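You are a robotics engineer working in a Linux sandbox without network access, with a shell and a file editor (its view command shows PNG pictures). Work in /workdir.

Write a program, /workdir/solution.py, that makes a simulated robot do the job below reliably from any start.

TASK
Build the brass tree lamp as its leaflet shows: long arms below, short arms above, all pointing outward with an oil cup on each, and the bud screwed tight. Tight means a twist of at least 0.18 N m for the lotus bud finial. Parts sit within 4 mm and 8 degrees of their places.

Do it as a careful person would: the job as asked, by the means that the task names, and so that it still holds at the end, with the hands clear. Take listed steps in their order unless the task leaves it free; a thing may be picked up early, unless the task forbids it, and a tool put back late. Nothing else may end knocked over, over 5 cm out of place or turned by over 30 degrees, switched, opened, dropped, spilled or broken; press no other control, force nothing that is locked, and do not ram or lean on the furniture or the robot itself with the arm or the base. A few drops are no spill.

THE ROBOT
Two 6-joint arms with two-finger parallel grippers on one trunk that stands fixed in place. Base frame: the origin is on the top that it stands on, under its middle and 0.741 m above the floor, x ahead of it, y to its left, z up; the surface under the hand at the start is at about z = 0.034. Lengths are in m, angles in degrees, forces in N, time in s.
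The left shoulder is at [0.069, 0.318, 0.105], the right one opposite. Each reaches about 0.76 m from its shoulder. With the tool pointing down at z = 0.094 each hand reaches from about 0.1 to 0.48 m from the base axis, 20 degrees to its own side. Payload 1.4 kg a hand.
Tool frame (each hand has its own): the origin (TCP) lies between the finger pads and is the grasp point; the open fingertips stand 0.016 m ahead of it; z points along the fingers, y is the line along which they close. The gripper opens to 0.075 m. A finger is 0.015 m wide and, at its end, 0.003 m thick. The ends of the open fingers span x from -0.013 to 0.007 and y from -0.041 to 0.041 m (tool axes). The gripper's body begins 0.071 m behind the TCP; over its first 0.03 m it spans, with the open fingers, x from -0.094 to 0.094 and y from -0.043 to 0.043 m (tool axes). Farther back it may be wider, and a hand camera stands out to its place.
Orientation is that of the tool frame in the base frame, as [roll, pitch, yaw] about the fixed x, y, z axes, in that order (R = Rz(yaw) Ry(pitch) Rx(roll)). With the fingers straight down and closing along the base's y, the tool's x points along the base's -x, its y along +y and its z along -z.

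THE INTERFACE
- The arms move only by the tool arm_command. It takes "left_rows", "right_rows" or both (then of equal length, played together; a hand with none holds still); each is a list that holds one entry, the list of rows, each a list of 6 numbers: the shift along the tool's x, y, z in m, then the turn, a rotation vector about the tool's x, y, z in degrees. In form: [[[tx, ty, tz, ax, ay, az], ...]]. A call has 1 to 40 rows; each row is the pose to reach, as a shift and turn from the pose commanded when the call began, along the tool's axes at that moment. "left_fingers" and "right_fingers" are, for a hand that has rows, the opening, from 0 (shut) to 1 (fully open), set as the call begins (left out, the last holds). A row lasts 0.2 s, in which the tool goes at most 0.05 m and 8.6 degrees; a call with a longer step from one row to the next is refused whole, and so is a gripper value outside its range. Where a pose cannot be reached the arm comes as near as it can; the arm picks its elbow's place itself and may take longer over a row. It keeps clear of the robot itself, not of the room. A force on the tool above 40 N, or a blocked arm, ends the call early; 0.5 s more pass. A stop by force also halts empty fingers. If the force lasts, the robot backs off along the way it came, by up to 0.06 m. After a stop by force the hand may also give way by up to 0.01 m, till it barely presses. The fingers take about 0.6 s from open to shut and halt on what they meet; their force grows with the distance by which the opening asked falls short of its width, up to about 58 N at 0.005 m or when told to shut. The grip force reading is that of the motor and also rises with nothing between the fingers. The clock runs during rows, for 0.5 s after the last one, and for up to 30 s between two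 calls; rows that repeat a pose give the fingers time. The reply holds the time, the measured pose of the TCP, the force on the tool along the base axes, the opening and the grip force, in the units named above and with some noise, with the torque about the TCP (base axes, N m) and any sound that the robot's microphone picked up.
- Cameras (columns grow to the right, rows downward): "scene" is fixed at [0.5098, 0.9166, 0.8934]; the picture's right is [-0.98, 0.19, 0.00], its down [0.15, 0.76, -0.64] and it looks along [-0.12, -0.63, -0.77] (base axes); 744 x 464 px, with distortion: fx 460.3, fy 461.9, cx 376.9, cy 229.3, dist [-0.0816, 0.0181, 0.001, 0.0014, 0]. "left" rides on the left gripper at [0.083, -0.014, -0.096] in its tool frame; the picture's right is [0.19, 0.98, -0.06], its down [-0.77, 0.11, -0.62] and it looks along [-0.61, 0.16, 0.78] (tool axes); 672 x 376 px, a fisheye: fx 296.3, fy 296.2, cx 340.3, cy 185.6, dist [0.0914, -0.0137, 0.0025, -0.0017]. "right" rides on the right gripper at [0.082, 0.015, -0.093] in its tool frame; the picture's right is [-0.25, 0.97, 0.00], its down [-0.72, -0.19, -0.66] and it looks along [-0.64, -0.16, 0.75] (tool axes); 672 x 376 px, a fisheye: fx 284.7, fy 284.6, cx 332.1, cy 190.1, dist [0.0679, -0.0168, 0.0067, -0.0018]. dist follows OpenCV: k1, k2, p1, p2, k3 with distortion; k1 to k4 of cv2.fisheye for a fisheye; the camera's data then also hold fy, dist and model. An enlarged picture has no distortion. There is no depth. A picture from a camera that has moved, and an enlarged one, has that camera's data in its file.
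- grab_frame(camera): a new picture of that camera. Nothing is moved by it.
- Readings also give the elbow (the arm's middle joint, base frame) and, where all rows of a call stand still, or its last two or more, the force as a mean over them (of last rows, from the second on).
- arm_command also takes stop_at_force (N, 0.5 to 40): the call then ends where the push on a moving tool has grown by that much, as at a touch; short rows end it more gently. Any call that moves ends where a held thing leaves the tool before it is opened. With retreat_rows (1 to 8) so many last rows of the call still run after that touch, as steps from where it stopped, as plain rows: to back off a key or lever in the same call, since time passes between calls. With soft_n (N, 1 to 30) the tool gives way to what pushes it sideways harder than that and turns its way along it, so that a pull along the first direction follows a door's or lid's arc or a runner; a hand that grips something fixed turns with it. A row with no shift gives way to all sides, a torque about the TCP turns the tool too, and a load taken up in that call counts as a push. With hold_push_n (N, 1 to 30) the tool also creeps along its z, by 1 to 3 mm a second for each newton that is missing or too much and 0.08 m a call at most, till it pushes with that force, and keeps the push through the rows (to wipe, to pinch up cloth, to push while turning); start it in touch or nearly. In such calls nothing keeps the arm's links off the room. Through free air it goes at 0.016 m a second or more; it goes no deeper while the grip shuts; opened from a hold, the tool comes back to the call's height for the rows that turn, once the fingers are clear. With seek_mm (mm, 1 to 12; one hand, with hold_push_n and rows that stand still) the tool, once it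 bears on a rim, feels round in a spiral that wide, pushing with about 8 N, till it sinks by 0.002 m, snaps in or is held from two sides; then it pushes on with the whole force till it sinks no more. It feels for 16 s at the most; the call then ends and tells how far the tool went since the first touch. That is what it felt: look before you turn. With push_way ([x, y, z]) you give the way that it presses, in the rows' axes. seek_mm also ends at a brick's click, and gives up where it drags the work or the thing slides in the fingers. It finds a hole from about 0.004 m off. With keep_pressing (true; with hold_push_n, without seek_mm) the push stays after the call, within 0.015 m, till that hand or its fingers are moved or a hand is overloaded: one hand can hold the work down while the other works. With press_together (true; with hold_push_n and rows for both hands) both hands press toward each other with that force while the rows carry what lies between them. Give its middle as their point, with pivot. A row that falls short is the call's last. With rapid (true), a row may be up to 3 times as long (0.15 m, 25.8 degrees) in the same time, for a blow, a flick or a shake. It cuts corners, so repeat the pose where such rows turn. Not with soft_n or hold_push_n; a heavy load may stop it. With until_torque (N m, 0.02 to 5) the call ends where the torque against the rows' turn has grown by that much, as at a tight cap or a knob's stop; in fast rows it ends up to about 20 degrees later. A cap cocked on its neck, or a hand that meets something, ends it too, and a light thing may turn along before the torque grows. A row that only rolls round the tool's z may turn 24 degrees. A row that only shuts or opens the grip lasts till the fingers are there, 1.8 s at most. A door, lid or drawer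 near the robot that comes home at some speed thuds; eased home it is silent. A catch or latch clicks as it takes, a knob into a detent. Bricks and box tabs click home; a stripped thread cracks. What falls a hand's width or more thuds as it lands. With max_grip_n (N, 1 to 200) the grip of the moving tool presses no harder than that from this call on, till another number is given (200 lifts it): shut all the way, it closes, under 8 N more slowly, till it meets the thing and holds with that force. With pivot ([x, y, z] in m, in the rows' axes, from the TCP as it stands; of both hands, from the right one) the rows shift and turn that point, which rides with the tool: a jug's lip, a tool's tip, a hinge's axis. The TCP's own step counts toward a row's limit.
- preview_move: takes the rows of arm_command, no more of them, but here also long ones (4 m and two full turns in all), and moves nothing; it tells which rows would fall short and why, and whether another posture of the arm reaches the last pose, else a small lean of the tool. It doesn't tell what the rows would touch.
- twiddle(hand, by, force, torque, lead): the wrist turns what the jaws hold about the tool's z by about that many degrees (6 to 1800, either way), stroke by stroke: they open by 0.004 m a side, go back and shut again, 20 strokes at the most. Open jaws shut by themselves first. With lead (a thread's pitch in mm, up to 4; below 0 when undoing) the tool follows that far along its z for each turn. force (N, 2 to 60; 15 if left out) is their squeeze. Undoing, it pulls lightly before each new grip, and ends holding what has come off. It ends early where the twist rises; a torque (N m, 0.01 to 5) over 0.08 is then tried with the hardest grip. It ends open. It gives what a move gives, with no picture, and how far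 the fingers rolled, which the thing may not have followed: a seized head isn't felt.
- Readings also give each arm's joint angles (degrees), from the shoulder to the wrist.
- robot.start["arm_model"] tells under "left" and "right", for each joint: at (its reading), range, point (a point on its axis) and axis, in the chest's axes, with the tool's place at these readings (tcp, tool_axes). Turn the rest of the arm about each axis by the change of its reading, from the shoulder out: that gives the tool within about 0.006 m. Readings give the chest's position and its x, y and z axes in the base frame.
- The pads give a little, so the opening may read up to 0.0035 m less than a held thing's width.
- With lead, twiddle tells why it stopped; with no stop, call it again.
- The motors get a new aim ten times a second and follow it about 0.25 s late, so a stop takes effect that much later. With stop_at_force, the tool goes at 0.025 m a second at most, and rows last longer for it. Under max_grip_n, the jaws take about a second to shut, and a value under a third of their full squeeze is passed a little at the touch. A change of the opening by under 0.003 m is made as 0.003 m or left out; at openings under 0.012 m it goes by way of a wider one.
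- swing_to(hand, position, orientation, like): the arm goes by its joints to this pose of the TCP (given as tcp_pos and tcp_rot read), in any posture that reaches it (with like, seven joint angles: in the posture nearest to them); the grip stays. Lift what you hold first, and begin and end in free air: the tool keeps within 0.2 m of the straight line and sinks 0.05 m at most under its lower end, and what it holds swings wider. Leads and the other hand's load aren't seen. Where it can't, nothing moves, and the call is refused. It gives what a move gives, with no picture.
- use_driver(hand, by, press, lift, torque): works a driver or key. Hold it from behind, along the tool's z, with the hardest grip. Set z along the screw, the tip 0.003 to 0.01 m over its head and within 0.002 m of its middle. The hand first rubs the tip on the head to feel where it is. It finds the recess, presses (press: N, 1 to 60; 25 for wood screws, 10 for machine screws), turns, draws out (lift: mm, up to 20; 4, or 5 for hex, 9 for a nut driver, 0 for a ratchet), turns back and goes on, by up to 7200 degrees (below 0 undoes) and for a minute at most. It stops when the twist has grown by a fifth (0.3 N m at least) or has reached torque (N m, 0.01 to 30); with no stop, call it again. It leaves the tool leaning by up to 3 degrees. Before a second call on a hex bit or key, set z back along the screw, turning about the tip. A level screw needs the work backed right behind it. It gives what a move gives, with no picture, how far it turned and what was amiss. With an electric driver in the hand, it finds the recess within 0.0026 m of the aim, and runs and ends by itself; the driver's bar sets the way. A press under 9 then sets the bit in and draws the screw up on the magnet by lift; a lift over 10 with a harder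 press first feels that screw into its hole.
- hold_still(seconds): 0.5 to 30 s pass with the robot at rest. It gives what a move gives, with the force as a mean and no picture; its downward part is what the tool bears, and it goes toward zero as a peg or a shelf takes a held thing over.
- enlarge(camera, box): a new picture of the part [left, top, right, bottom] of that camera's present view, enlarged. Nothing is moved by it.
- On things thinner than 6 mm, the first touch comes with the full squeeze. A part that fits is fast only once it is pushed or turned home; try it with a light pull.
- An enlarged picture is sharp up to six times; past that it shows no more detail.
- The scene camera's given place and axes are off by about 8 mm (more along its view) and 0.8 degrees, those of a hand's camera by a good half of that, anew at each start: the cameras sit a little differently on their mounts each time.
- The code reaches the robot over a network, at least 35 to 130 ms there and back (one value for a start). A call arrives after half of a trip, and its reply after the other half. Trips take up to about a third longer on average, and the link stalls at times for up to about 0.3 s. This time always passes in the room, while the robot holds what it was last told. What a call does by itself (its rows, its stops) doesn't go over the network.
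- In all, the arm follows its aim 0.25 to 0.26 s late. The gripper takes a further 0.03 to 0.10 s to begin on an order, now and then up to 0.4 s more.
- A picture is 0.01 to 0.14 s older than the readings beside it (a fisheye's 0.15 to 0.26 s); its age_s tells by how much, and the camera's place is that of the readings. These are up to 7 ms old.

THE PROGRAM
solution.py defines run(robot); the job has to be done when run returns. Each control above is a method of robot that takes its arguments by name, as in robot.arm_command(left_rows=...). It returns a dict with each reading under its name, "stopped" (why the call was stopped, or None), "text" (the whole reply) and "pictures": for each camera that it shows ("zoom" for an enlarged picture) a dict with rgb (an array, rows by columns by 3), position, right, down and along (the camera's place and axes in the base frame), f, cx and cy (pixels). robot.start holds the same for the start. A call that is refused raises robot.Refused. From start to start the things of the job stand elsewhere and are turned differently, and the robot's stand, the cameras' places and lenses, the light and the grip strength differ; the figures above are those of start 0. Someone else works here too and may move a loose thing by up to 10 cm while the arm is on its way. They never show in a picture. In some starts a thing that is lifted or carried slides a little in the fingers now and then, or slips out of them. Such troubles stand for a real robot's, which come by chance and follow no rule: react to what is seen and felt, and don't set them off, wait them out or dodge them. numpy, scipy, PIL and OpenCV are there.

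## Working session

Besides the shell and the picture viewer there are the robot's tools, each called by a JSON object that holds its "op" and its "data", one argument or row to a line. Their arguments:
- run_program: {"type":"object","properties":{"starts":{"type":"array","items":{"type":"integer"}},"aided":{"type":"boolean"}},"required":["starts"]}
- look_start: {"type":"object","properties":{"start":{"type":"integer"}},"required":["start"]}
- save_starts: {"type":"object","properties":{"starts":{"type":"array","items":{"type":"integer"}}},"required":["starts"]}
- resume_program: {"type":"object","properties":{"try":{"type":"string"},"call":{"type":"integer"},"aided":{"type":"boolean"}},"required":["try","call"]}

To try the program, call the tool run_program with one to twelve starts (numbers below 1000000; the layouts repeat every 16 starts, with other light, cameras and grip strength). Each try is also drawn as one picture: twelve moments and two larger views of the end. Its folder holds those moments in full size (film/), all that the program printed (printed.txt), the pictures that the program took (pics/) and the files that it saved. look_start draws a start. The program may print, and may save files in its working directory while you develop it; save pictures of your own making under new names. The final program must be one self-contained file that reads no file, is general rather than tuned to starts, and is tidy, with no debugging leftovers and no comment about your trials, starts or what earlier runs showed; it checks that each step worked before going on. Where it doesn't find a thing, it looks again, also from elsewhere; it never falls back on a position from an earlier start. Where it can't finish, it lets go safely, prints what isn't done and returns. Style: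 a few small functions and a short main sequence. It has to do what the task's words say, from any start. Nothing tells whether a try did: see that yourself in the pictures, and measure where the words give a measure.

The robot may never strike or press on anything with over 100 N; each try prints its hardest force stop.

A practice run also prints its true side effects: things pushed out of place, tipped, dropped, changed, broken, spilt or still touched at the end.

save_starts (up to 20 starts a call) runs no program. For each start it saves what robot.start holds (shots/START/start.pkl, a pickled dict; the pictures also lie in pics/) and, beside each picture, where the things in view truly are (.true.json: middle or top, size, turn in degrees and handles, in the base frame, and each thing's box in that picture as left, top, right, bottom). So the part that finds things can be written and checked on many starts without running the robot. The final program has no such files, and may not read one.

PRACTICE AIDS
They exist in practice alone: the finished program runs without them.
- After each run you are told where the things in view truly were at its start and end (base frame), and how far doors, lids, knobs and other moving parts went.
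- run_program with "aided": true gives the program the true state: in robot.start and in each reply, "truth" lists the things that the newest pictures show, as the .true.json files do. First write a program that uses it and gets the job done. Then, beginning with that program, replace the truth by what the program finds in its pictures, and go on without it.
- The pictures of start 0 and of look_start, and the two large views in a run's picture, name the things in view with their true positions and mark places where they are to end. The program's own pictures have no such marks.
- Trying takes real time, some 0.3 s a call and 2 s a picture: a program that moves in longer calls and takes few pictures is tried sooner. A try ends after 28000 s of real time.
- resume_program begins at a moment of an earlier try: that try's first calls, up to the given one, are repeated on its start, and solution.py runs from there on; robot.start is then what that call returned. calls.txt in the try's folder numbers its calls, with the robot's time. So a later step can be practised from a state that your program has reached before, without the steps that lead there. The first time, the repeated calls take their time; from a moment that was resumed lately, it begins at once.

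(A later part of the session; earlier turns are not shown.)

```bash
cd /workdir && cat src/10_geometry.py src/20_arm.py
```

```text
"""Builds the brass tree lamp. Lengths are in metres and angles in degrees, unless noted."""
from copy import copy
from functools import cached_property
from itertools import combinations, product

import cv2
import numpy as np
from numpy.linalg import inv, norm
from scipy import ndimage, sparse
from scipy.interpolate import CubicSpline
from scipy.linalg import block_diag
from scipy.sparse.csgraph import dijkstra
from scipy.spatial import ConvexHull, cKDTree
from scipy.spatial.distance import cdist
from scipy.spatial.transform import Rotation

X, Y, Z = np.eye(3)
MM = 0.001
RNG = np.random.default_rng(0)


class Setback(Exception):
    """A step did not work out; it may be tried again from a fresh look."""


# ---------------------------------------------------------------- poses (4 x 4, any batch shape)

def screw(v):
    """The pose made of the shift v[:3] and the rotation vector v[3:]."""
    v = np.asarray(v, float)
    T = shift(v[..., :3])
    R = Rotation.from_rotvec(v[..., 3:].reshape(-1, 3), degrees=True).as_matrix()
    T[..., :3, :3] = R.reshape(v.shape[:-1] + (3, 3))
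    return T


def unscrew(T):
    v = Rotation.from_matrix(T[..., :3, :3].reshape(-1, 3, 3)).as_rotvec(degrees=True)
    return np.concatenate([T[..., :3, 3], v.reshape(T.shape[:-2] + (3,))], -1)


def shift(p):
    T = np.tile(np.eye(4), np.shape(p)[:-1] + (1, 1))
    T[..., :3, 3] = p
    return T


def turn(axis, angle):
    a = np.radians(angle)[..., None, None]
    K = np.zeros((4, 4))
    K[:3, :3] = np.cross(np.eye(3), axis)
    return np.eye(4) + np.sin(a) * K + (1 - np.cos(a)) * (K @ K)


def apply(T, points):
    return points @ np.swapaxes(T[..., :3, :3], -1, -2) + T[..., None, :3, 3]


def unit(v):
    return v / (norm(v, axis=-1, keepdims=True) + 1e-12)


def between(A, B, count):
    """Poses along the straight line from A (left out) to B."""
    return A @ screw(np.outer(np.arange(1, count + 1) / count, unscrew(inv(A) @ B)))


def grid(*axes):
    return np.stack(np.meshgrid(*axes, indexing="ij"), -1)


def thin(points, step):
    """One of the points for each cube of that size."""
    return points[np.unique(np.round(points / step) @ [1, 1e4, 1e8], return_index=True)[1]]
# ---------------------------------------------------------------- the arms

LINKS = [((0, 0, 0.105), Z), ((0.02, 0, 0), Y), ((0, 0, 0.264), Y),
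         ((0.245, 0, 0.06), Y), ((0.074, 0, 0), Z), ((0, 0, 0), X)]
FLANGE = shift([0.1663, 0, -0.044]) @ turn(Y, 90)
LIMITS = np.array([[-145, -88, -68, -88, -88, -118], [145, 118, 85, 88, 88, 118]])
MASSES = [(1, 1.47, (0, 0, 0.132)), (2, 0.98, (0.12, 0, 0.054)), (3, 0.47, (0.06, 0, 0.055)),
          (4, 0.4, (0.035, 0, 0)), (6, 0.7, (-0.04, 0, -0.1))]
WIDEST = 0.075

# How an arm may differ from its readings: stand, joint zeros, flex per N m, camera bracket.
ERROR_MEAN = np.r_[np.zeros(12), 0, 0.05, 0.055, 0.33, 0.57, 0, np.zeros(6)]
ERROR_SPREAD = np.r_[[6 * MM] * 3, 1, 1, 0.01, 1, 1, 1, 2, 2, 2, 1e-3, 0.02, 0.02, 0.05, 0.1, 1e-3,
                     [4 * MM] * 3, [0.45] * 3]


def link_frames(stand, q):
    """The frames of the six links and of the tool."""
    frames = [stand]
    for i, (offset, axis) in enumerate(LINKS):
        frames.append(frames[-1] @ shift(offset) @ turn(axis, q[..., i]))
    return frames[1:] + [frames[-1] @ FLANGE]


def joint_angles(stand, T):
    """Inverse kinematics. A pose beyond reach gives an elbow angle outside LIMITS."""
    T = inv(stand) @ T @ inv(FLANGE)
    heading = np.degrees(np.arctan2(T[..., 1, 3], T[..., 0, 3]))
    T = turn(Z, -heading) @ T
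    pitch = np.arctan2(-T[..., 2, 0], T[..., 0, 0])
    out = T[..., 0, 3] - 0.02 - 0.074 * np.cos(pitch)
    up = T[..., 2, 3] - 0.105 + 0.074 * np.sin(pitch)
    upper, fore = 0.264, np.hypot(0.245, 0.06)
    bend = np.arccos(np.clip((out**2 + up**2 - upper**2 - fore**2) / (2 * upper * fore), -1, 1))
    shoulder = np.arctan2(out, up) - np.arctan2(fore * np.sin(bend), upper + fore * np.cos(bend))
    elbow = bend - np.arctan2(0.245, 0.06)
    W = turn(Y, -np.degrees(pitch)) @ T
    rest = [shoulder, elbow, pitch - shoulder - elbow,
            np.arctan2(W[..., 1, 0], W[..., 0, 0]), np.arctan2(W[..., 2, 1], W[..., 2, 2])]
    return np.stack([heading, *np.degrees(rest)], -1)


def gravity_torques(frames):
    torques = np.zeros(frames[0].shape[:-2] + (6,))
    for link, mass, centre in MASSES:
        for i, (_, axis) in enumerate(LINKS[:link + 1]):
            lever = (frames[link] @ [*centre, 1] - frames[i][..., 3])[..., :3]
            moment = np.cross(lever, -9.81 * mass * Z)
            torques[..., i] += (moment * (frames[i][..., :3, :3] @ axis)).sum(-1)
    return torques


def balls(start, end, radius, spacing=1.2):
    """A row of balls (x, y, z, radius), given in mm."""
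    count = int(np.ceil(norm(np.subtract(end, start)) / (spacing * radius))) + 1
    return np.c_[np.linspace(start, end, count), np.full(count, radius)] * MM


def moved(T, spheres):
    centres = apply(T, spheres[:, :3])
    return np.concatenate([centres, np.broadcast_to(spheres[:, 3:], centres.shape[:-1] + (1,))], -1)


def finger_balls():
    rows, z = [], 14.3
    while z > -72:
        radius = np.interp(z, [-66, -12, 14.3], [14, 3.6, 1.7])
        heel = np.interp(z, [-66, -43, 16], [-94, -55, -5])
        rows.append(balls((5.5 - radius, radius, z), (heel + radius, radius, z), radius, 1.6))
        z -= 1.7 * radius
    return np.vstack(rows)


FINGER = finger_balls()
PALM = np.vstack([balls((-78, y, -88), (-8, y, -88), 20) for y in (-28, 0, 28)]
                 + [balls((-44, 0, -120), (-44, 0, -175), 36)])
LIMBS = {1: balls((0, 0, 70), (0, 0, 264), 47), 2: balls((55, 0, 55), (245, 0, 60), 41),
         3: balls((74, 0, 62), (74, 0, 62), 42)}
POLE = np.vstack([balls((0, 0, 20), (0, 0, 60), 58), balls((0, 0, 50), (-200, 0, 600), 42)])


class Hand:
    """One arm with its gripper and camera. Poses and joint angles are the true ones, as far as
    the errors of its readings are known."""

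    def __init__(self, robot, name):
        self.robot, self.name, self.reply = robot, name, robot.start
        self.nominal = shift([0.06, 0.3 if name == "left" else -0.3, 0])
        self.lens = robot.start["pictures"][name]
        self.bracket = inv(self.reading) @ camera_pose(self.lens)
        self.set_errors(ERROR_MEAN)
        self.aim, self.aim_known = self.reading, False
        self.opening = self.read("opening")
        self.load = None
        self.grip = None
        back = (self.bracket @ [0, 0, -0.014, 1])[:3] / MM
        self.palm = np.vstack([PALM, balls(back, back, 21), balls(back, (-15, 0, -135), 11)])
        self.base = moved(self.nominal, np.vstack(
            [balls((0, 0, 30), (0, 0, 105), 52)]
            + [balls((x, -95, -6), (x, 95, -6), 18) for x in (-26, 0, 26)]))

    def set_errors(self, errors):
        self.errors = errors
        self.stand = self.nominal @ screw(errors[:6])
        self.mount = self.bracket @ screw(errors[18:])

    def read(self, name):
        return np.array(self.reply[f"{self.name}_{name}"])

    @property
    def reading(self):
        T = shift(self.read("tcp_pos"))
        T[:3, :3] = Rotation.from_euler("xyz", self.read("tcp_rot"), degrees=True).as_matrix()
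        return T

    @property
    def pose(self):
        return self.true_pose(self.reading)

    @property
    def q(self):
        return self.joints(self.pose)

    def tool(self, q):
        return link_frames(self.stand, np.asarray(q, float))[-1]

    def joints(self, T):
        return joint_angles(self.stand, T)

    def bend(self, q):
        return self.errors[6:12] + self.errors[12:18] * gravity_torques(link_frames(self.stand, q))

    def true_pose(self, reading):
        q = joint_angles(self.nominal, reading)
        return self.tool(q + self.bend(q))

    def slack(self, q):
        """Degrees left to the nearest joint limit, or to the wrist standing over the shoulder."""
        q = q - self.errors[6:12]
        a, b, c = np.moveaxis(np.radians(np.cumsum(q[..., 1:4], -1)), -1, 0)
        wrist = 0.02 + 0.264 * np.sin(a) + 0.245 * np.cos(b) + 0.06 * np.sin(b) + 0.074 * np.cos(c)
        return np.minimum(np.minimum(q - LIMITS[0], LIMITS[1] - q).min(-1), (wrist - 0.04) * 200)

    def gripper(self, opening):
        """The balls that cover fingers, palm and camera, in the tool frame."""
        finger = FINGER + [0, opening / 2, 0, 0]
        return np.vstack([finger, finger * [1, -1, 1, 1], self.palm])

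    def body(self, q, opening):
        """The balls that cover the gripper and the arm."""
        frames = link_frames(self.stand, q)
        return np.concatenate([moved(frames[-1], self.gripper(opening))]
                              + [moved(frames[i], limb) for i, limb in LIMBS.items()], -2)

    def play(self, poses, **options):
        """Run through the poses, one a row. Tells whether the arm got through undisturbed."""
        q = self.joints(np.array(poses))
        aims = link_frames(self.nominal, q - self.bend(q - self.bend(q)))[-1]
        for i in range(0, len(aims), 20):
            if not self.command(aims[i:i + 20], **options):
                return False
        return True

    def command(self, aims, **options):
        rows = unscrew(inv(self.aim) @ aims)
        self.reply = self.robot.arm_command(**{f"{self.name}_rows": [rows.tolist()]}, **options)
        through = not self.reply["stopped"] and "out of reach" not in self.reply["text"]
        self.aim = aims[-1] if through else self.reading
        self.aim_known &= through
        return through

    def anchor(self):
        """Rows count from the last aim, which a stop leaves unknown: set it anew, in free air."""
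        if not self.aim_known:
            self.aim = self.reading
            self.reply = self.robot.swing_to(
                hand=self.name, position=self.read("tcp_pos").tolist(),
                orientation=self.read("tcp_rot").tolist(), like=self.read("joint angles").tolist())
            self.aim_known = True

    def sweep(self, goal):
        """Turn all joints evenly to the goal, in rows as long as they may be, and ease in."""
        q = np.linspace(self.joints(self.true_pose(self.aim)), goal, 200)
        steps = unscrew(inv(self.tool(q[:-1])) @ self.tool(q[1:]))
        effort = np.maximum(norm(steps[:, :3], axis=1) / 0.046, norm(steps[:, 3:], axis=1) / 8)
        total = np.r_[0, np.cumsum(np.maximum(effort, np.abs(q[1] - q[0]).max() / 14))]
        marks = np.linspace(0, total[-1], int(total[-1]) + 2)[1:]
        marks = np.r_[marks[:-1], total[-1] - marks[0] * np.array([0.3, 0, 0])]
        return self.play(self.tool(np.stack([np.interp(marks, total, a) for a in q.T], -1)))

    def set_fingers(self, opening, **options):
        self.command(np.array([self.aim]), **{f"{self.name}_fingers": min(opening / WIDEST, 1)},
                     **options)
        self.opening = float(self.read("opening"))

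    def enlarge(self, box):
        return self.robot.enlarge(camera=self.name, box=[int(v) for v in box])["pictures"]["zoom"]

    def look(self, points):
        """A picture enlarged round the points."""
        height, width = self.lens["rgb"].shape[:2]
        rays = unit(apply(inv(self.pose @ self.mount), points))
        angle = np.arccos(rays[:, 2:])
        pixels = (unit(rays[:, :2]) * angle * (1 + self.lens["dist"][0] * angle**2)
                  * self.lens["f"] + [self.lens["cx"], self.lens["cy"]])
        half = np.clip(np.ptp(pixels, axis=0).max() / 2 + 18, 45, 150)
        centre = np.clip((pixels.min(0) + pixels.max(0)) / 2, half, [width - half, height - half])
        return View(self, self.enlarge([*centre - half, *centre + half]))

    def look_round(self):
        """All that the camera sees beyond the fingers, pieced together from enlarged pictures."""
        wide = dict(rgb=np.zeros((600, 1400, 3), np.uint8), f=480, cx=700, cy=460)
        for left in (50, 382, 216):
            tile = self.enlarge([left, 0, left + 240, 240])
            k = wide["f"] / tile["f"]
            M = np.array([[k, 0, wide["cx"] - k * tile["cx"]], [0, k, wide["cy"] - k * tile["cy"]]])
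            cv2.warpAffine(tile["rgb"], M, (1400, 600), wide["rgb"], borderMode=cv2.BORDER_TRANSPARENT)
        return View(self, {**tile, **wide})
```

```bash
cd /workdir && cat src/30_view.py src/40_calibrate.py
```

```text
# ---------------------------------------------------------------- pictures

OTHER, TABLE, WARM, BRASS = range(4)


def camera_pose(picture):
    T = shift(picture["position"])
    axes = np.c_[picture["right"], picture["down"], picture["along"]]
    T[:3, :3] = Rotation.from_matrix(axes).as_matrix()
    return T


class View:
    """A picture without distortion, with the true pose of its camera."""

    def __init__(self, hand, picture):
        self.hand, self.rgb = hand, picture["rgb"]
        self.f, self.centre = picture["f"], np.array([picture["cx"], picture["cy"]])
        self.pose = camera_pose(picture)
        if hand:
            self.reading, self.opening = self.pose @ inv(hand.bracket), hand.opening
            self.pose = hand.true_pose(self.reading) @ hand.mount

    @property
    def eye(self):
        return self.pose[:3, 3]

    @property
    def tool(self):
        return self.pose @ inv(self.hand.mount)

    def project(self, points):
        p = (points - self.eye) @ self.pose[:3, :3]
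        return p[..., :2] / np.maximum(p[..., 2:], MM) * self.f + self.centre

    def plan_view(self, image, origin, step, size):
        """The image laid on a level grid: [i, j] shows the point origin + step * (i, j, 0)."""
        K = np.array([[self.f, 0, self.centre[0]], [0, self.f, self.centre[1]], [0, 0, 1]])
        H = K @ inv(self.pose)[:3] @ np.c_[[0, step, 0, 0], [step, 0, 0, 0], [*origin, 1]]
        flags = cv2.WARP_INVERSE_MAP | cv2.INTER_LINEAR
        flat = cv2.warpPerspective(image, H, (int(size[1]), int(size[0])), flags=flags)
        flat[np.add.outer(H[2, 1] * np.arange(size[0]), H[2, 0] * np.arange(size[1])) < -H[2, 2]] = 0
        return flat

    @cached_property
    def fingers(self):
        """The pixels that the camera's own gripper covers."""
        mask = np.zeros(self.rgb.shape[:2], np.uint8)
        spheres = moved(self.tool, self.hand.gripper(self.opening)[:2 * len(FINGER)])
        rim = unit(grid(*[[-1, 0, 1]] * 3).reshape(-1, 3))
        for finger in np.split(spheres, 2):
            for a in np.arange(0, len(finger), 8):
                some = finger[a:a + 20]
                pixels = self.project(some[:, None, :3] + (some[:, None, 3:] + MM) * rim)
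                cv2.fillConvexPoly(mask, cv2.convexHull(pixels.reshape(-1, 2).astype(np.int32)), 1)
        return mask > 0

    def tint(self):
        """Redness + i * yellowness of each pixel, as logarithms of colour ratios."""
        log = np.log(cv2.GaussianBlur(self.rgb.astype(np.float32), (0, 0), 1) + 6)
        return log @ np.array([1, 1j - 1, -1j], np.complex64)

    @cached_property
    def colours(self):
        """Each pixel's class: OTHER, TABLE, WARM (wood, or brass in shade or glare) or BRASS."""
        tint = self.tint() - self.hand.grey
        turned = tint / self.hand.table_hue
        warm = (turned.imag > 0.13) & (tint.real > -0.02)
        table = (np.abs(turned.imag) < 0.1) & (turned.real > 0.07)
        return np.select([warm & (tint.imag > 0.52), warm, table], [BRASS, WARM, TABLE]).astype(np.uint8)

    def pixel(self, image, pixels):
        """The image's values at the pixels; beyond its border, those of the border."""
        x, y = np.moveaxis(np.clip(pixels + 0.5, 0, np.array(self.rgb.shape[1::-1]) - 1).astype(int), -1, 0)
        return image[y, x]

    @cached_property
    def filled(self):
        return cv2.erode(np.uint8(self.rgb.any(2)), np.ones((9, 9)), borderValue=0) > 0

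    def shows(self, points):
        """Whether each point is in the picture, with no part of the robot in front of it."""
        spheres = moved(self.tool, self.hand.gripper(self.opening)[:2 * len(FINGER) + len(PALM)])
        return self.pixel(self.filled, self.project(points)) & ~behind(spheres, points, self.eye)

    @cached_property
    def edges(self):
        """The picture's edge points, to a fraction of a pixel, and twice their normals' angles."""
        image = 60 * np.log(cv2.GaussianBlur(self.rgb.astype(np.float32), (0, 0), 1.1) + 20)
        image -= 0.65 * image.mean(2, keepdims=True)
        square = ((cv2.Scharr(image, -1, 1, 0) + 1j * cv2.Scharr(image, -1, 0, 1))**2).sum(2)
        strength = np.sqrt(np.abs(square))
        y, x = np.nonzero(strength > 3.2 * np.median(strength[::5, ::5]) + 5)
        top, way = strength[y, x], np.sqrt(square[y, x]) / strength[y, x]
        before, after = (ndimage.map_coordinates(strength, [y + k * way.imag, x + k * way.real], order=1)
                         for k in (-1, 1))
        peak = (top > before) & (top >= after)
        spots = (x + 1j * y + way * (before - after) / (before + after - 2 * top - 1e-6) / 2)[peak]
        return np.c_[spots.real, spots.imag], np.angle(square[y, x][peak])

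    @cached_property
    def edge_tree(self):
        spots, angles = self.edges
        return cKDTree(np.c_[spots, 6 * np.cos(angles), 6 * np.sin(angles)])

    def nearest_edges(self, pixels, normals):
        """How far along each normal a like edge lies, and whether there is one."""
        spots, angles = self.edges
        own = 2 * np.arctan2(normals[:, 1], normals[:, 0])
        i = self.edge_tree.query(np.c_[pixels, 6 * np.cos(own), 6 * np.sin(own)])[1]
        miss = ((spots[i] - pixels) * normals).sum(1)
        return miss, (norm(spots[i] - pixels, axis=1) < np.abs(miss) + 2) & (np.cos(angles[i] - own) > 0.7)

    @cached_property
    def distance_maps(self):
        spots, angles = self.edges
        x, y = np.clip(spots + 0.5, 0, np.array(self.rgb.shape[1::-1]) - 1).astype(int).T
        maps = np.ones((8, *self.rgb.shape[:2]), np.uint8)
        for k, image in enumerate(maps):
            alike = np.cos(angles - k * np.pi / 4) > 0.75
            image[y[alike], x[alike]] = 0
            image[:] = np.minimum(2 * cv2.distanceTransform(image, cv2.DIST_L2, 3), 255)
        inside, outside = (cv2.distanceTransform(m.astype(np.uint8), cv2.DIST_L2, 3)
                           for m in (self.colours >= WARM, self.colours < WARM))
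        return maps, np.clip(outside - inside, -100, 100).astype(np.int8)

    def distances(self, pixels, normals):
        """Pixels to the nearest edge with about that normal, and to the brass (below 0 on it)."""
        maps, brass = self.distance_maps
        k = np.round(np.arctan2(normals[:, 1], normals[:, 0]) * 8 / np.pi).astype(int) % 8
        x, y = np.moveaxis(np.clip(pixels + 0.5, 0, np.array(self.rgb.shape[1::-1]) - 1).astype(int), -1, 0)
        return maps[k, y, x] / 2, brass[y, x]


def learn_colours(hand, views):
    """How this camera shows grey, from its fingers, and the table, the commonest reddish hue."""
    inner = cv2.erode((views[0].fingers & views[0].filled).astype(np.uint8), np.ones((35, 35))) > 0
    greys, tints = zip(*[(tint[inner], tint[::9, ::9]) for tint in map(View.tint, views)])
    hand.grey = np.median(np.real(greys)) + 1j * np.median(np.imag(greys))
    tints = np.array(tints) - hand.grey
    counts, hues = np.histogram(np.angle(tints[(np.abs(tints) > 0.12) & (tints.imag < 0.25)]), 40, (-0.9, 0.75))
    hand.table_hue = np.exp(1j * hues[ndimage.gaussian_filter1d(counts, 1.5).argmax()] + 0.02j)
# ---------------------------------------------------------------- calibration on the table's grain

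def grain(view, height):
    """The table's grain in plan view, 1 mm a pixel: image, its corner and clean patch centres."""
    reach = int(1.5 * view.eye[2] / MM)
    corner = (view.eye[:2] / MM - reach).astype(int) // 30 * 30
    light = cv2.GaussianBlur(np.log(view.rgb.mean(2, dtype=np.float32) + 8), (0, 0), 0.7)
    mask = cv2.erode(cv2.medianBlur(np.uint8((view.colours == TABLE) & ~view.fingers), 5), np.ones((7, 7)))
    flat = view.plan_view(np.dstack([light * mask, mask]), [*corner * MM, height], MM, [2 * reach] * 2)
    fine, coarse = (cv2.GaussianBlur(flat, (0, 0), s) + 1e-6 for s in (0.8, 4))
    image = np.clip(fine[..., 0] / fine[..., 1] - coarse[..., 0] / coarse[..., 1], -0.06, 0.06)
    clean = np.argwhere(cv2.blur(flat[..., 1], (41, 41))[::30, ::30] > 0.8) * 30
    clean = clean[norm(clean - reach, axis=1) < reach - 75] + corner
    return image * (flat[..., 1] > 0.99), corner, set(map(tuple, clean))


def patch_offset(a, b, spot, search):
    """How far the patch of grain a at the spot lies shifted in grain b, in mm, or None."""
    def cut(image, corner, half):
        i, j = spot - corner
        return image[i - half:i + half + 1, j - half:j + half + 1]

    match = cv2.matchTemplate(cut(*b[:2], 20 + search), cut(*a[:2], 20), cv2.TM_CCORR_NORMED)
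    i, j = np.unravel_index(match.argmax(), match.shape)
    if match[i, j] < 0.45 or not 0 < min(i, j) <= max(i, j) < 2 * search:
        return None
    before, after = match[[i - 1, i], [j, j - 1]], match[[i + 1, i], [j, j + 1]]
    return np.array([i, j]) - search + (before - after) / (before + after - 2 * match[i, j]) / 2


def tie_points(views, height, search, count):
    """Pairs of views, and the rays in which each of the two sees the same spot of the table."""
    grains = [grain(view, height) for view in views]
    pairs, rays = [], []
    for i, j in combinations(range(len(views)), 2):
        for spot in RNG.permutation(sorted(grains[i][2] & grains[j][2]))[:count]:
            offset = patch_offset(grains[i], grains[j], spot, search)
            if offset is not None:
                pairs.append((i, j))
                rays.append([([*p * MM, height] - views[k].eye) @ views[k].pose[:3, :3]
                             for k, p in ((i, spot), (j, spot + offset))])
    if len(pairs) < 10 * len(views):
        raise Setback("the hand cameras show too little of the table")
    return np.array(pairs), np.array(rays)


def tie_equations(poses, height, pairs, rays, size):
    """Weighted misses of the tie points, and their slopes by camera poses and table height."""
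    R, eye = poses[pairs, :3, :3], poses[pairs, :3, 3]
    ray = (R @ rays[..., None])[..., 0]
    slant = ray / ray[..., 2:]
    lever = slant * (height - eye[..., 2:])
    miss = -np.diff(eye + lever, axis=1)[:, 0, :2]
    usual = max(2 * np.median(norm(miss, axis=1)), 0.2 * MM)
    weight = 0.5 / usual / np.sqrt(1 + (norm(miss, axis=1, keepdims=True) / usual)**4)
    flatten = (np.eye(3) - slant[..., None] * Z)[..., :2, :]
    swing = np.radians(np.cross(lever[..., None, :], np.eye(3)))
    slopes = np.concatenate([flatten @ R, flatten @ swing @ R], -1)
    slopes = np.concatenate([slopes[:, 0], -slopes[:, 1], (slant[:, 0] - slant[:, 1])[:, :2, None]], -1)
    columns = np.c_[(6 * pairs[..., None] + np.arange(6)).reshape(-1, 12), np.full(len(pairs), size - 1)]
    J = sparse.csr_matrix(((slopes * weight[..., None]).ravel(), columns.repeat(2, 0).ravel(),
                           13 * np.arange(miss.size + 1)), shape=(miss.size, size))
    return J, (miss * weight).ravel()


def arm_equations(hand, views, first, size):
    """The same for the hand's cameras against its readings, and its errors against usual ones."""
    mine = [i for i, view in enumerate(views) if view.hand is hand]
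    readings = np.array([views[i].reading for i in mine])
    poses = np.array([views[i].pose for i in mine])
    weight = np.tile([1 / (0.5 * MM)] * 3 + [1 / 0.1] * 3, len(mine))

    def miss(errors):
        hand.set_errors(errors)
        off = unscrew(inv(hand.true_pose(readings) @ hand.mount) @ poses).ravel()
        return np.r_[off * weight, (errors - ERROR_MEAN) / ERROR_SPREAD]

    errors, steps = hand.errors, ERROR_SPREAD / 100
    nudged = np.array([miss(errors + step) for step in np.diag(steps)])
    r = miss(errors)
    J = np.zeros((len(r), size))
    J[:, first:first + len(errors)] = (nudged - r).T / steps
    J[np.arange(len(weight)), (6 * np.array(mine)[:, None] + np.arange(6)).ravel()] = weight
    return sparse.csr_matrix(J), r


def calibrate(hands, views):
    """Find the errors of both arms and the poses of the views. Gives the table's height."""
    height, count = 0.0, len(ERROR_MEAN)
    firsts = 6 * len(views) + count * np.arange(len(hands))
    size = firsts[-1] + count + 1
    for search, patches in ((50, 8), (12, 10), (4, 25)):
        pairs, rays = tie_points(views, height, search, patches)
        for _ in range(12):
            parts = [tie_equations(np.array([v.pose for v in views]), height, pairs, rays, size)]
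            parts += [arm_equations(hand, views, first, size) for hand, first in zip(hands, firsts)]
            step = -np.linalg.solve(sum(J.T @ J for J, _ in parts).toarray(),
                                    sum(J.T @ r for J, r in parts))
            height += step[-1]
            for i, view in enumerate(views):
                view.pose = view.pose @ screw(step[6 * i:6 * i + 6])
            for hand, first in zip(hands, firsts):
                hand.set_errors(hand.errors + step[first:first + count])
    return height
```

```bash
cd /workdir && cat src/50_shapes.py src/55_fit.py
```

```text
# ---------------------------------------------------------------- shapes, as rings of points in mm

def loft(outline, profile):
    """The outline, scaled and raised as each (scale, height) of the profile says."""
    return np.array([np.c_[np.multiply(outline, k), np.full(len(outline), z)] for k, z in profile])


def polygon(count, first=0):
    return turn(Z, first + np.arange(count) * 360 / count)[:, :2, 0]


ROUND, SQUARE = polygon(28), polygon(4, 45) / np.sqrt(2)


def slab(length, width, height, rounding):
    corners = [c * [length - 2 * rounding, width - 2 * rounding] + rounding * polygon(16, 90 * i)[:5]
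               for i, c in enumerate(SQUARE)]
    return loft(np.vstack(corners), [(1, 0), (1, height)])


def tube(radius, way):
    curve = CubicSpline(np.linspace(0, 1, len(way)), [(x, 0, z) for x, z in way])
    return np.array([curve(t) + radius * polygon(16) @ [Y, np.cross(unit(curve(t, 1)), Y)]
                     for t in np.linspace(0, 1, 25)])


def refine(rows, step):
    """More rows between the given ones, so that no point moves more than a step between two."""
    return np.concatenate([np.linspace(a, b, int(norm(b - a, axis=-1).max() / step) + 2)
                           for a, b in zip(rows, rows[1:])])


def faces(rings):
    """Outward normals of a loft's sides, and the normals of its rings."""
    after = np.roll(rings, -1, 1)
    sides = unit(np.cross(after[1:] - rings[:-1], rings[1:] - after[:-1]))
    lids = unit(np.cross(rings, after).sum(1))
    return sides, lids * np.sign(lids[0] @ (rings[1] - rings[0]).mean(0))


class Shape:
    """A body made of lofts. `drawn` lofts only add edges; `filling` ones only add volume."""

    def __init__(self, lofts, drawn=(), filling=()):
        self.size, self.solids, edges, skin = 1, [], [], []
        for rings in (MM * rings for rings in [*lofts, *drawn]):
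            sides, lids = faces(rings)
            capped = np.concatenate([0 * sides[:1] - lids[0], sides, 0 * sides[:1] + lids[-1]])
            edges += [np.stack([rings, np.roll(rings, -1, 1), capped[:-1], capped[1:]], 2),
                      np.stack([rings[:-1], rings[1:], np.roll(sides, 1, 1), sides], 2)]
        self.edges = np.concatenate([e.reshape(-1, 4, 3) for e in edges])
        for rings in (MM * rings for rings in [*lofts, *filling]):
            (sides, lids), centres = faces(rings), rings.mean(1, keepdims=True)
            normals = np.concatenate([sides, -lids[:-1, None], lids[1:, None]], 1)
            anchors = np.concatenate([rings[:-1], centres[:-1], centres[1:]], 1)
            self.solids.append((normals, (normals * anchors).sum(-1)))
            closed = refine(np.concatenate([0 * rings[:1] + centres[0], rings,
                                            0 * rings[:1] + centres[-1]]), 1.5 * MM).swapaxes(0, 1)
            skin.append(refine(np.concatenate([closed, closed[:1]]), 1.5 * MM).reshape(-1, 3))
        self.skin = thin(np.vstack(skin), 1.5 * MM)

    def sized(self, factor):
        shape = copy(self)
        shape.size, shape.skin = self.size * factor, self.skin * factor
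        shape.edges = self.edges * np.array([factor, factor, 1, 1])[:, None]
        shape.solids = [(normals, offsets * factor) for normals, offsets in self.solids]
        return shape

    def hides(self, points, eye):
        """Whether the body lies between each point and the eye."""
        hidden = np.zeros(len(points), bool)
        for normals, offsets in self.solids:
            depth, rate = offsets[..., None] - 0.2 * MM - normals @ points.T, normals @ (eye - points).T
            way = depth / (rate + 1e-15)
            enter, leave = np.where(rate < 0, way, 0).max(1), np.where(rate < 0, 1, way).min(1)
            hidden |= (enter < leave).any(0)
        return hidden

    def outline(self, eye, step):
        """Points a step apart on the edges that show to an eye, the ways square to those edges
        and to the line of sight, and which of the points lie on the silhouette."""
        a, b, left, right = self.edges.swapaxes(0, 1)
        seen = [(normal * (eye - a)).sum(1) > 0 for normal in (left, right)]
        rim = seen[0] != seen[1]
        lengths = norm(b - a, axis=1) * (rim | seen[0] & ((left * right).sum(1) < 0.8))
        marks = np.arange(step / 2, lengths.sum() - step / 4, step)
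        i = np.searchsorted(np.cumsum(lengths), marks)
        points = b[i] + (a - b)[i] * ((np.cumsum(lengths)[i] - marks) / lengths[i])[:, None]
        return points, unit((b - a)[i]), rim[i]


def cross_shape(length, hub, bore, socket):
    height, half, tip = 22, 8.2, length / 2
    lobe = np.vstack([[(hub / 2, -half)], [tip - 2, 2 - half] + 2 * polygon(16, -90)[:5]])
    lobe = np.vstack([lobe, lobe[::-1] * [1, -1], [(hub / 2, hub / 2)]])
    quarters = turn(Z, [0, 90, 180, 270])[:, :2, :2]
    holes = [bore * SQUARE] + [8.5 * SQUARE + socket * R[:, 0] for R in quarters]
    outlines = [np.vstack([lobe @ R.T for R in quarters])] + [hole[::-1] for hole in holes]
    return Shape([], [loft(outline, [(1, 0), (1, height)]) for outline in outlines],
                 [slab(length, 2 * half, height, 2), slab(2 * half, length, height, 2),
                  loft(SQUARE, [(hub, 0), (hub, height)])])


def arm_shape(reach, way):
    return Shape([loft(SQUARE, [(5, -21), (8, -19.5), (8, 0), (10, 0), (10, 9)]), tube(4.2, way),
                  loft(ROUND, [(4, 20), (10.5, 25), (10.5, 28), (3.5, 28), (3.5, 34.4), (1, 40)]) + reach * X])


def make_shapes():
    return {
        "foot": Shape([
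            loft(polygon(64), [(75, 0), (75, 7.1), (66.1, 11.6), (48.4, 20.8), (20, 30.7)]),
            loft(ROUND, [(20, 31), (13, 39), (21, 48), (19, 51.3), (12, 57), (16, 63), (16, 66)]),
            loft(SQUARE, [(12, 66), (12, 142.9), (8, 145.0)]),
            loft(polygon(4) / np.sqrt(2), [(8, 144), (8, 167.7), (5.7, 168.9)]),
            loft(ROUND, [(2.9, 168), (2.9, 182.3), (2, 184)])]),
        "large cross": cross_shape(54.5, 21.8, 12.8, 19),
        "small cross": cross_shape(50, 17.0, 8.8, 16.8),
        "long arm": arm_shape(88.0, [(0.5, 6), (5.9, 14.9), (13.9, 18.2), (30.3, 18.0), (46.0, 11.1),
                                     (59.3, 7.5), (75.6, 8.8), (83.6, 14.1), (88.0, 23)]),
        "short arm": arm_shape(54.0, [(0.5, 6), (5.1, 13.0), (11.0, 18.0), (19.2, 18.4), (25.8, 13.8),
                                      (33.9, 8.0), (44.5, 8.2), (50.5, 12.3), (53.7, 23)]),
        "cup": Shape([loft(ROUND, [(11.5, 0), (11.5, 2), (8, 6), (8, 12), (15, 16), (19.5, 22),
                                   (20.0, 28.9), (21.3, 31)])],
                     [loft(ROUND[::-1], [(18, 24), (18.5, 31)])]),
        "spacer": Shape([loft(ROUND, [(12.7, 0), (11.4, 6), (11.4, 21), (17, 28.5), (17, 30.5),
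                                      (11.4, 38), (11.4, 53), (12.7, 59)])],
                        [loft(ROUND[::-1], [(8.5, 0), (8.5, 59)])]),
        "bud": Shape([loft(ROUND, [(10.0, 0), (10.0, 15.0), (7.8, 16.5), (7.4, 24.0), (10.4, 28.5),
                                   (15.0, 36.3), (15.4, 45.5), (11.6, 55.5), (5.2, 65.2), (1.0, 74.3)])],
                     [loft(ROUND[::-1], [(3, 0), (3, 10)])]),
        "large block": Shape([slab(178.0, 128.0, 22.0, 3)]),
        "small block": Shape([slab(178.0, 92.0, 22.0, 3)]),
    }
# ---------------------------------------------------------------- fitting shapes to pictures

class Thing:
    def __init__(self, kind, shape, pose):
        self.kind, self.shape, self.pose = kind, shape, pose
        self.quality = 0.0

    @property
    def skin(self):
        return apply(self.pose, self.shape.skin)

    def hides(self, points, eye):
        local = apply(inv(self.pose), np.vstack([eye, points]))
        low, high = self.shape.skin.min(0), self.shape.skin.max(0)
        near = behind(np.r_[(low + high) / 2, norm(high - low) / 2][None], local[1:], local[0])
        near[near] = self.shape.hides(local[1:][near], local[0])
        return near

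    def outline(self, view, others):
        """What the view should show of the thing's edges: points, directions, silhouette flags."""
        eye = apply(inv(self.pose), view.eye[None])[0]
        step = max(0.6 * MM, 3 * norm(eye) / view.f, np.ptp(self.shape.skin) / 150)
        points, ways, rim = self.shape.outline(eye, step)
        placed = apply(self.pose, points)
        keep = view.shows(placed)
        for thing in {self, *others}:
            keep[keep] = ~thing.hides(placed[keep], view.eye)
        return points[keep], ways[keep], rim[keep]


def behind(spheres, points, eye):
    """Whether any of the spheres meets the line from each point to the eye."""
    rays, centres = points - eye, spheres[:, :3] - eye
    length = norm(rays, axis=1)
    along = centres @ rays.T / length
    stop = np.clip(along, 0, length)
    return ((centres**2).sum(1)[:, None] - 2 * stop * along + stop**2 < spheres[:, 3:]**2).any(0)


def on_screen(view, pose, points, ways):
    """Pixels of edge points, and the unit normals of the edges there."""
    pixels = view.project(apply(pose, points))
    along = view.project(apply(pose, points + 0.1 * MM * ways)) - pixels
    return pixels, unit(along[:, ::-1] * [1, -1])


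def search(thing, views, spread, others):
    """Try poses round the thing's own, ever closer round the best, against the edges and the brass."""
    start, best = thing.pose, np.zeros((1, len(spread)))
    reach = max(norm(apply(screw(s), thing.shape.skin) - thing.shape.skin, axis=1).max() for s in spread)
    for share in (1, 0.5, 0.25, 0.12, 0.06):
        tries = np.vstack([best, RNG.choice(best, 700) + share * RNG.normal(size=(700, len(spread)))])
        poses, score, count = start @ screw(tries @ spread), 0, 1
        for view in views:
            outline = thing.outline(view, others)
            points, ways, rim = (a[::len(a) // 90 + 1] for a in outline)
            normals = on_screen(view, thing.pose, points, ways)[1]
            slack = max(2, (0.6 * share * reach + 0.3 * MM) * view.f / norm(view.eye - start[:3, 3]))
            edge, brass = view.distances(view.project(apply(poses, points)), normals)
            score += ((1 - edge / slack).clip(0)**2 + rim * (1 - np.abs(brass) / slack).clip(0)
                      - (brass / slack).clip(0, 1)).sum(1)
            count += len(points)
        best = tries[np.argsort(0.004 * (tries**2).sum(1) - score / count)[:12]]
        thing.pose = start @ screw(best[0] @ spread)


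def edge_equations(thing, view, pose, outline, slack):
    """Weighted misses of an outline from the edges, their slopes by the thing's pose, by its
    size and by the camera's pose, and how well each point is met."""
    points, ways, _ = outline
    relative = inv(pose) @ thing.pose
    pixels, normals = on_screen(view, view.pose @ relative, points, ways)
    miss, found = view.nearest_edges(pixels, normals)
    p = apply(relative, points)
    push = np.c_[normals, -(normals * p[:, :2]).sum(1) / p[:, 2]] * view.f / p[:, 2:]
    own = push @ relative[:3, :3]
    slopes = np.c_[own, np.radians(np.cross(points, own)), (points * own).sum(1),
                   -push, -np.radians(np.cross(p, push))]
    blur = np.hypot(0.6, 0.12 * MM * view.f / p[:, 2])
    weight = found / (1 + (miss / (slack * blur))**2) / (2.5 * blur)
    return slopes * weight[:, None], miss * weight, found & (np.abs(miss) < 2 * blur)


def fit(spreads, views, others=(), sizes=1e-6):
    """Move things till their outlines lie on the edges in the views. `spreads` gives each thing
    the moves, as rows of screws, by which it may well be off. The cameras after the first may be
    off a little, too. Gives the factor by which the things look larger than their shapes."""
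    things, poses = list(spreads), [view.pose for view in views]
    starts, others = [thing.pose for thing in things], [*others, *things]
    for thing in things:
        search(thing, views, spreads[thing], others)
    camera = np.diag([0.7 * MM] * 3 + [0.12] * 3)
    basis = block_diag(*spreads.values(), [[sizes]], 0 * camera, *[camera] * len(views[1:]))
    state = np.zeros(len(basis))
    state[:-1 - 6 * len(views)] = np.concatenate(
        [np.linalg.lstsq(spreads[t].T, unscrew(inv(T) @ t.pose))[0] for t, T in zip(things, starts)])
    for round_, slack in enumerate((4, 3, 2.5, 2, 1.5, 1.5, 1.2, 1.2)):
        if round_ % 4 == 0:
            outlines = [[thing.outline(view, others) for view in views] for thing in things]
        A, b, size = np.eye(len(state)), -state, 6 * len(things)
        for i, thing in enumerate(things):
            met = []
            for j, view in enumerate(views):
                points, ways, rim = outlines[i][j]
                grown = points * (1 + state @ basis[:, size]), ways, rim
                slopes, miss, good = edge_equations(thing, view, poses[j], grown, slack)
                J = slopes @ basis[:, np.r_[6 * i:6 * i + 6, size, size + 1 + 6 * j + np.arange(6)]].T
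                A, b, met = A + J.T @ J, b + J.T @ miss, [*met, *good]
            thing.quality = np.sum(met) / (len(met) + 10)
        state = state + np.linalg.solve(A, b)
        moves = screw(np.delete(state @ basis, size).reshape(-1, 6))
        for thing, start, move in zip(things, starts, moves):
            thing.pose = start @ move
        poses = [view.pose @ move for view, move in zip(views, moves[len(things):])]
    return 1 + state @ basis[:, size]
```

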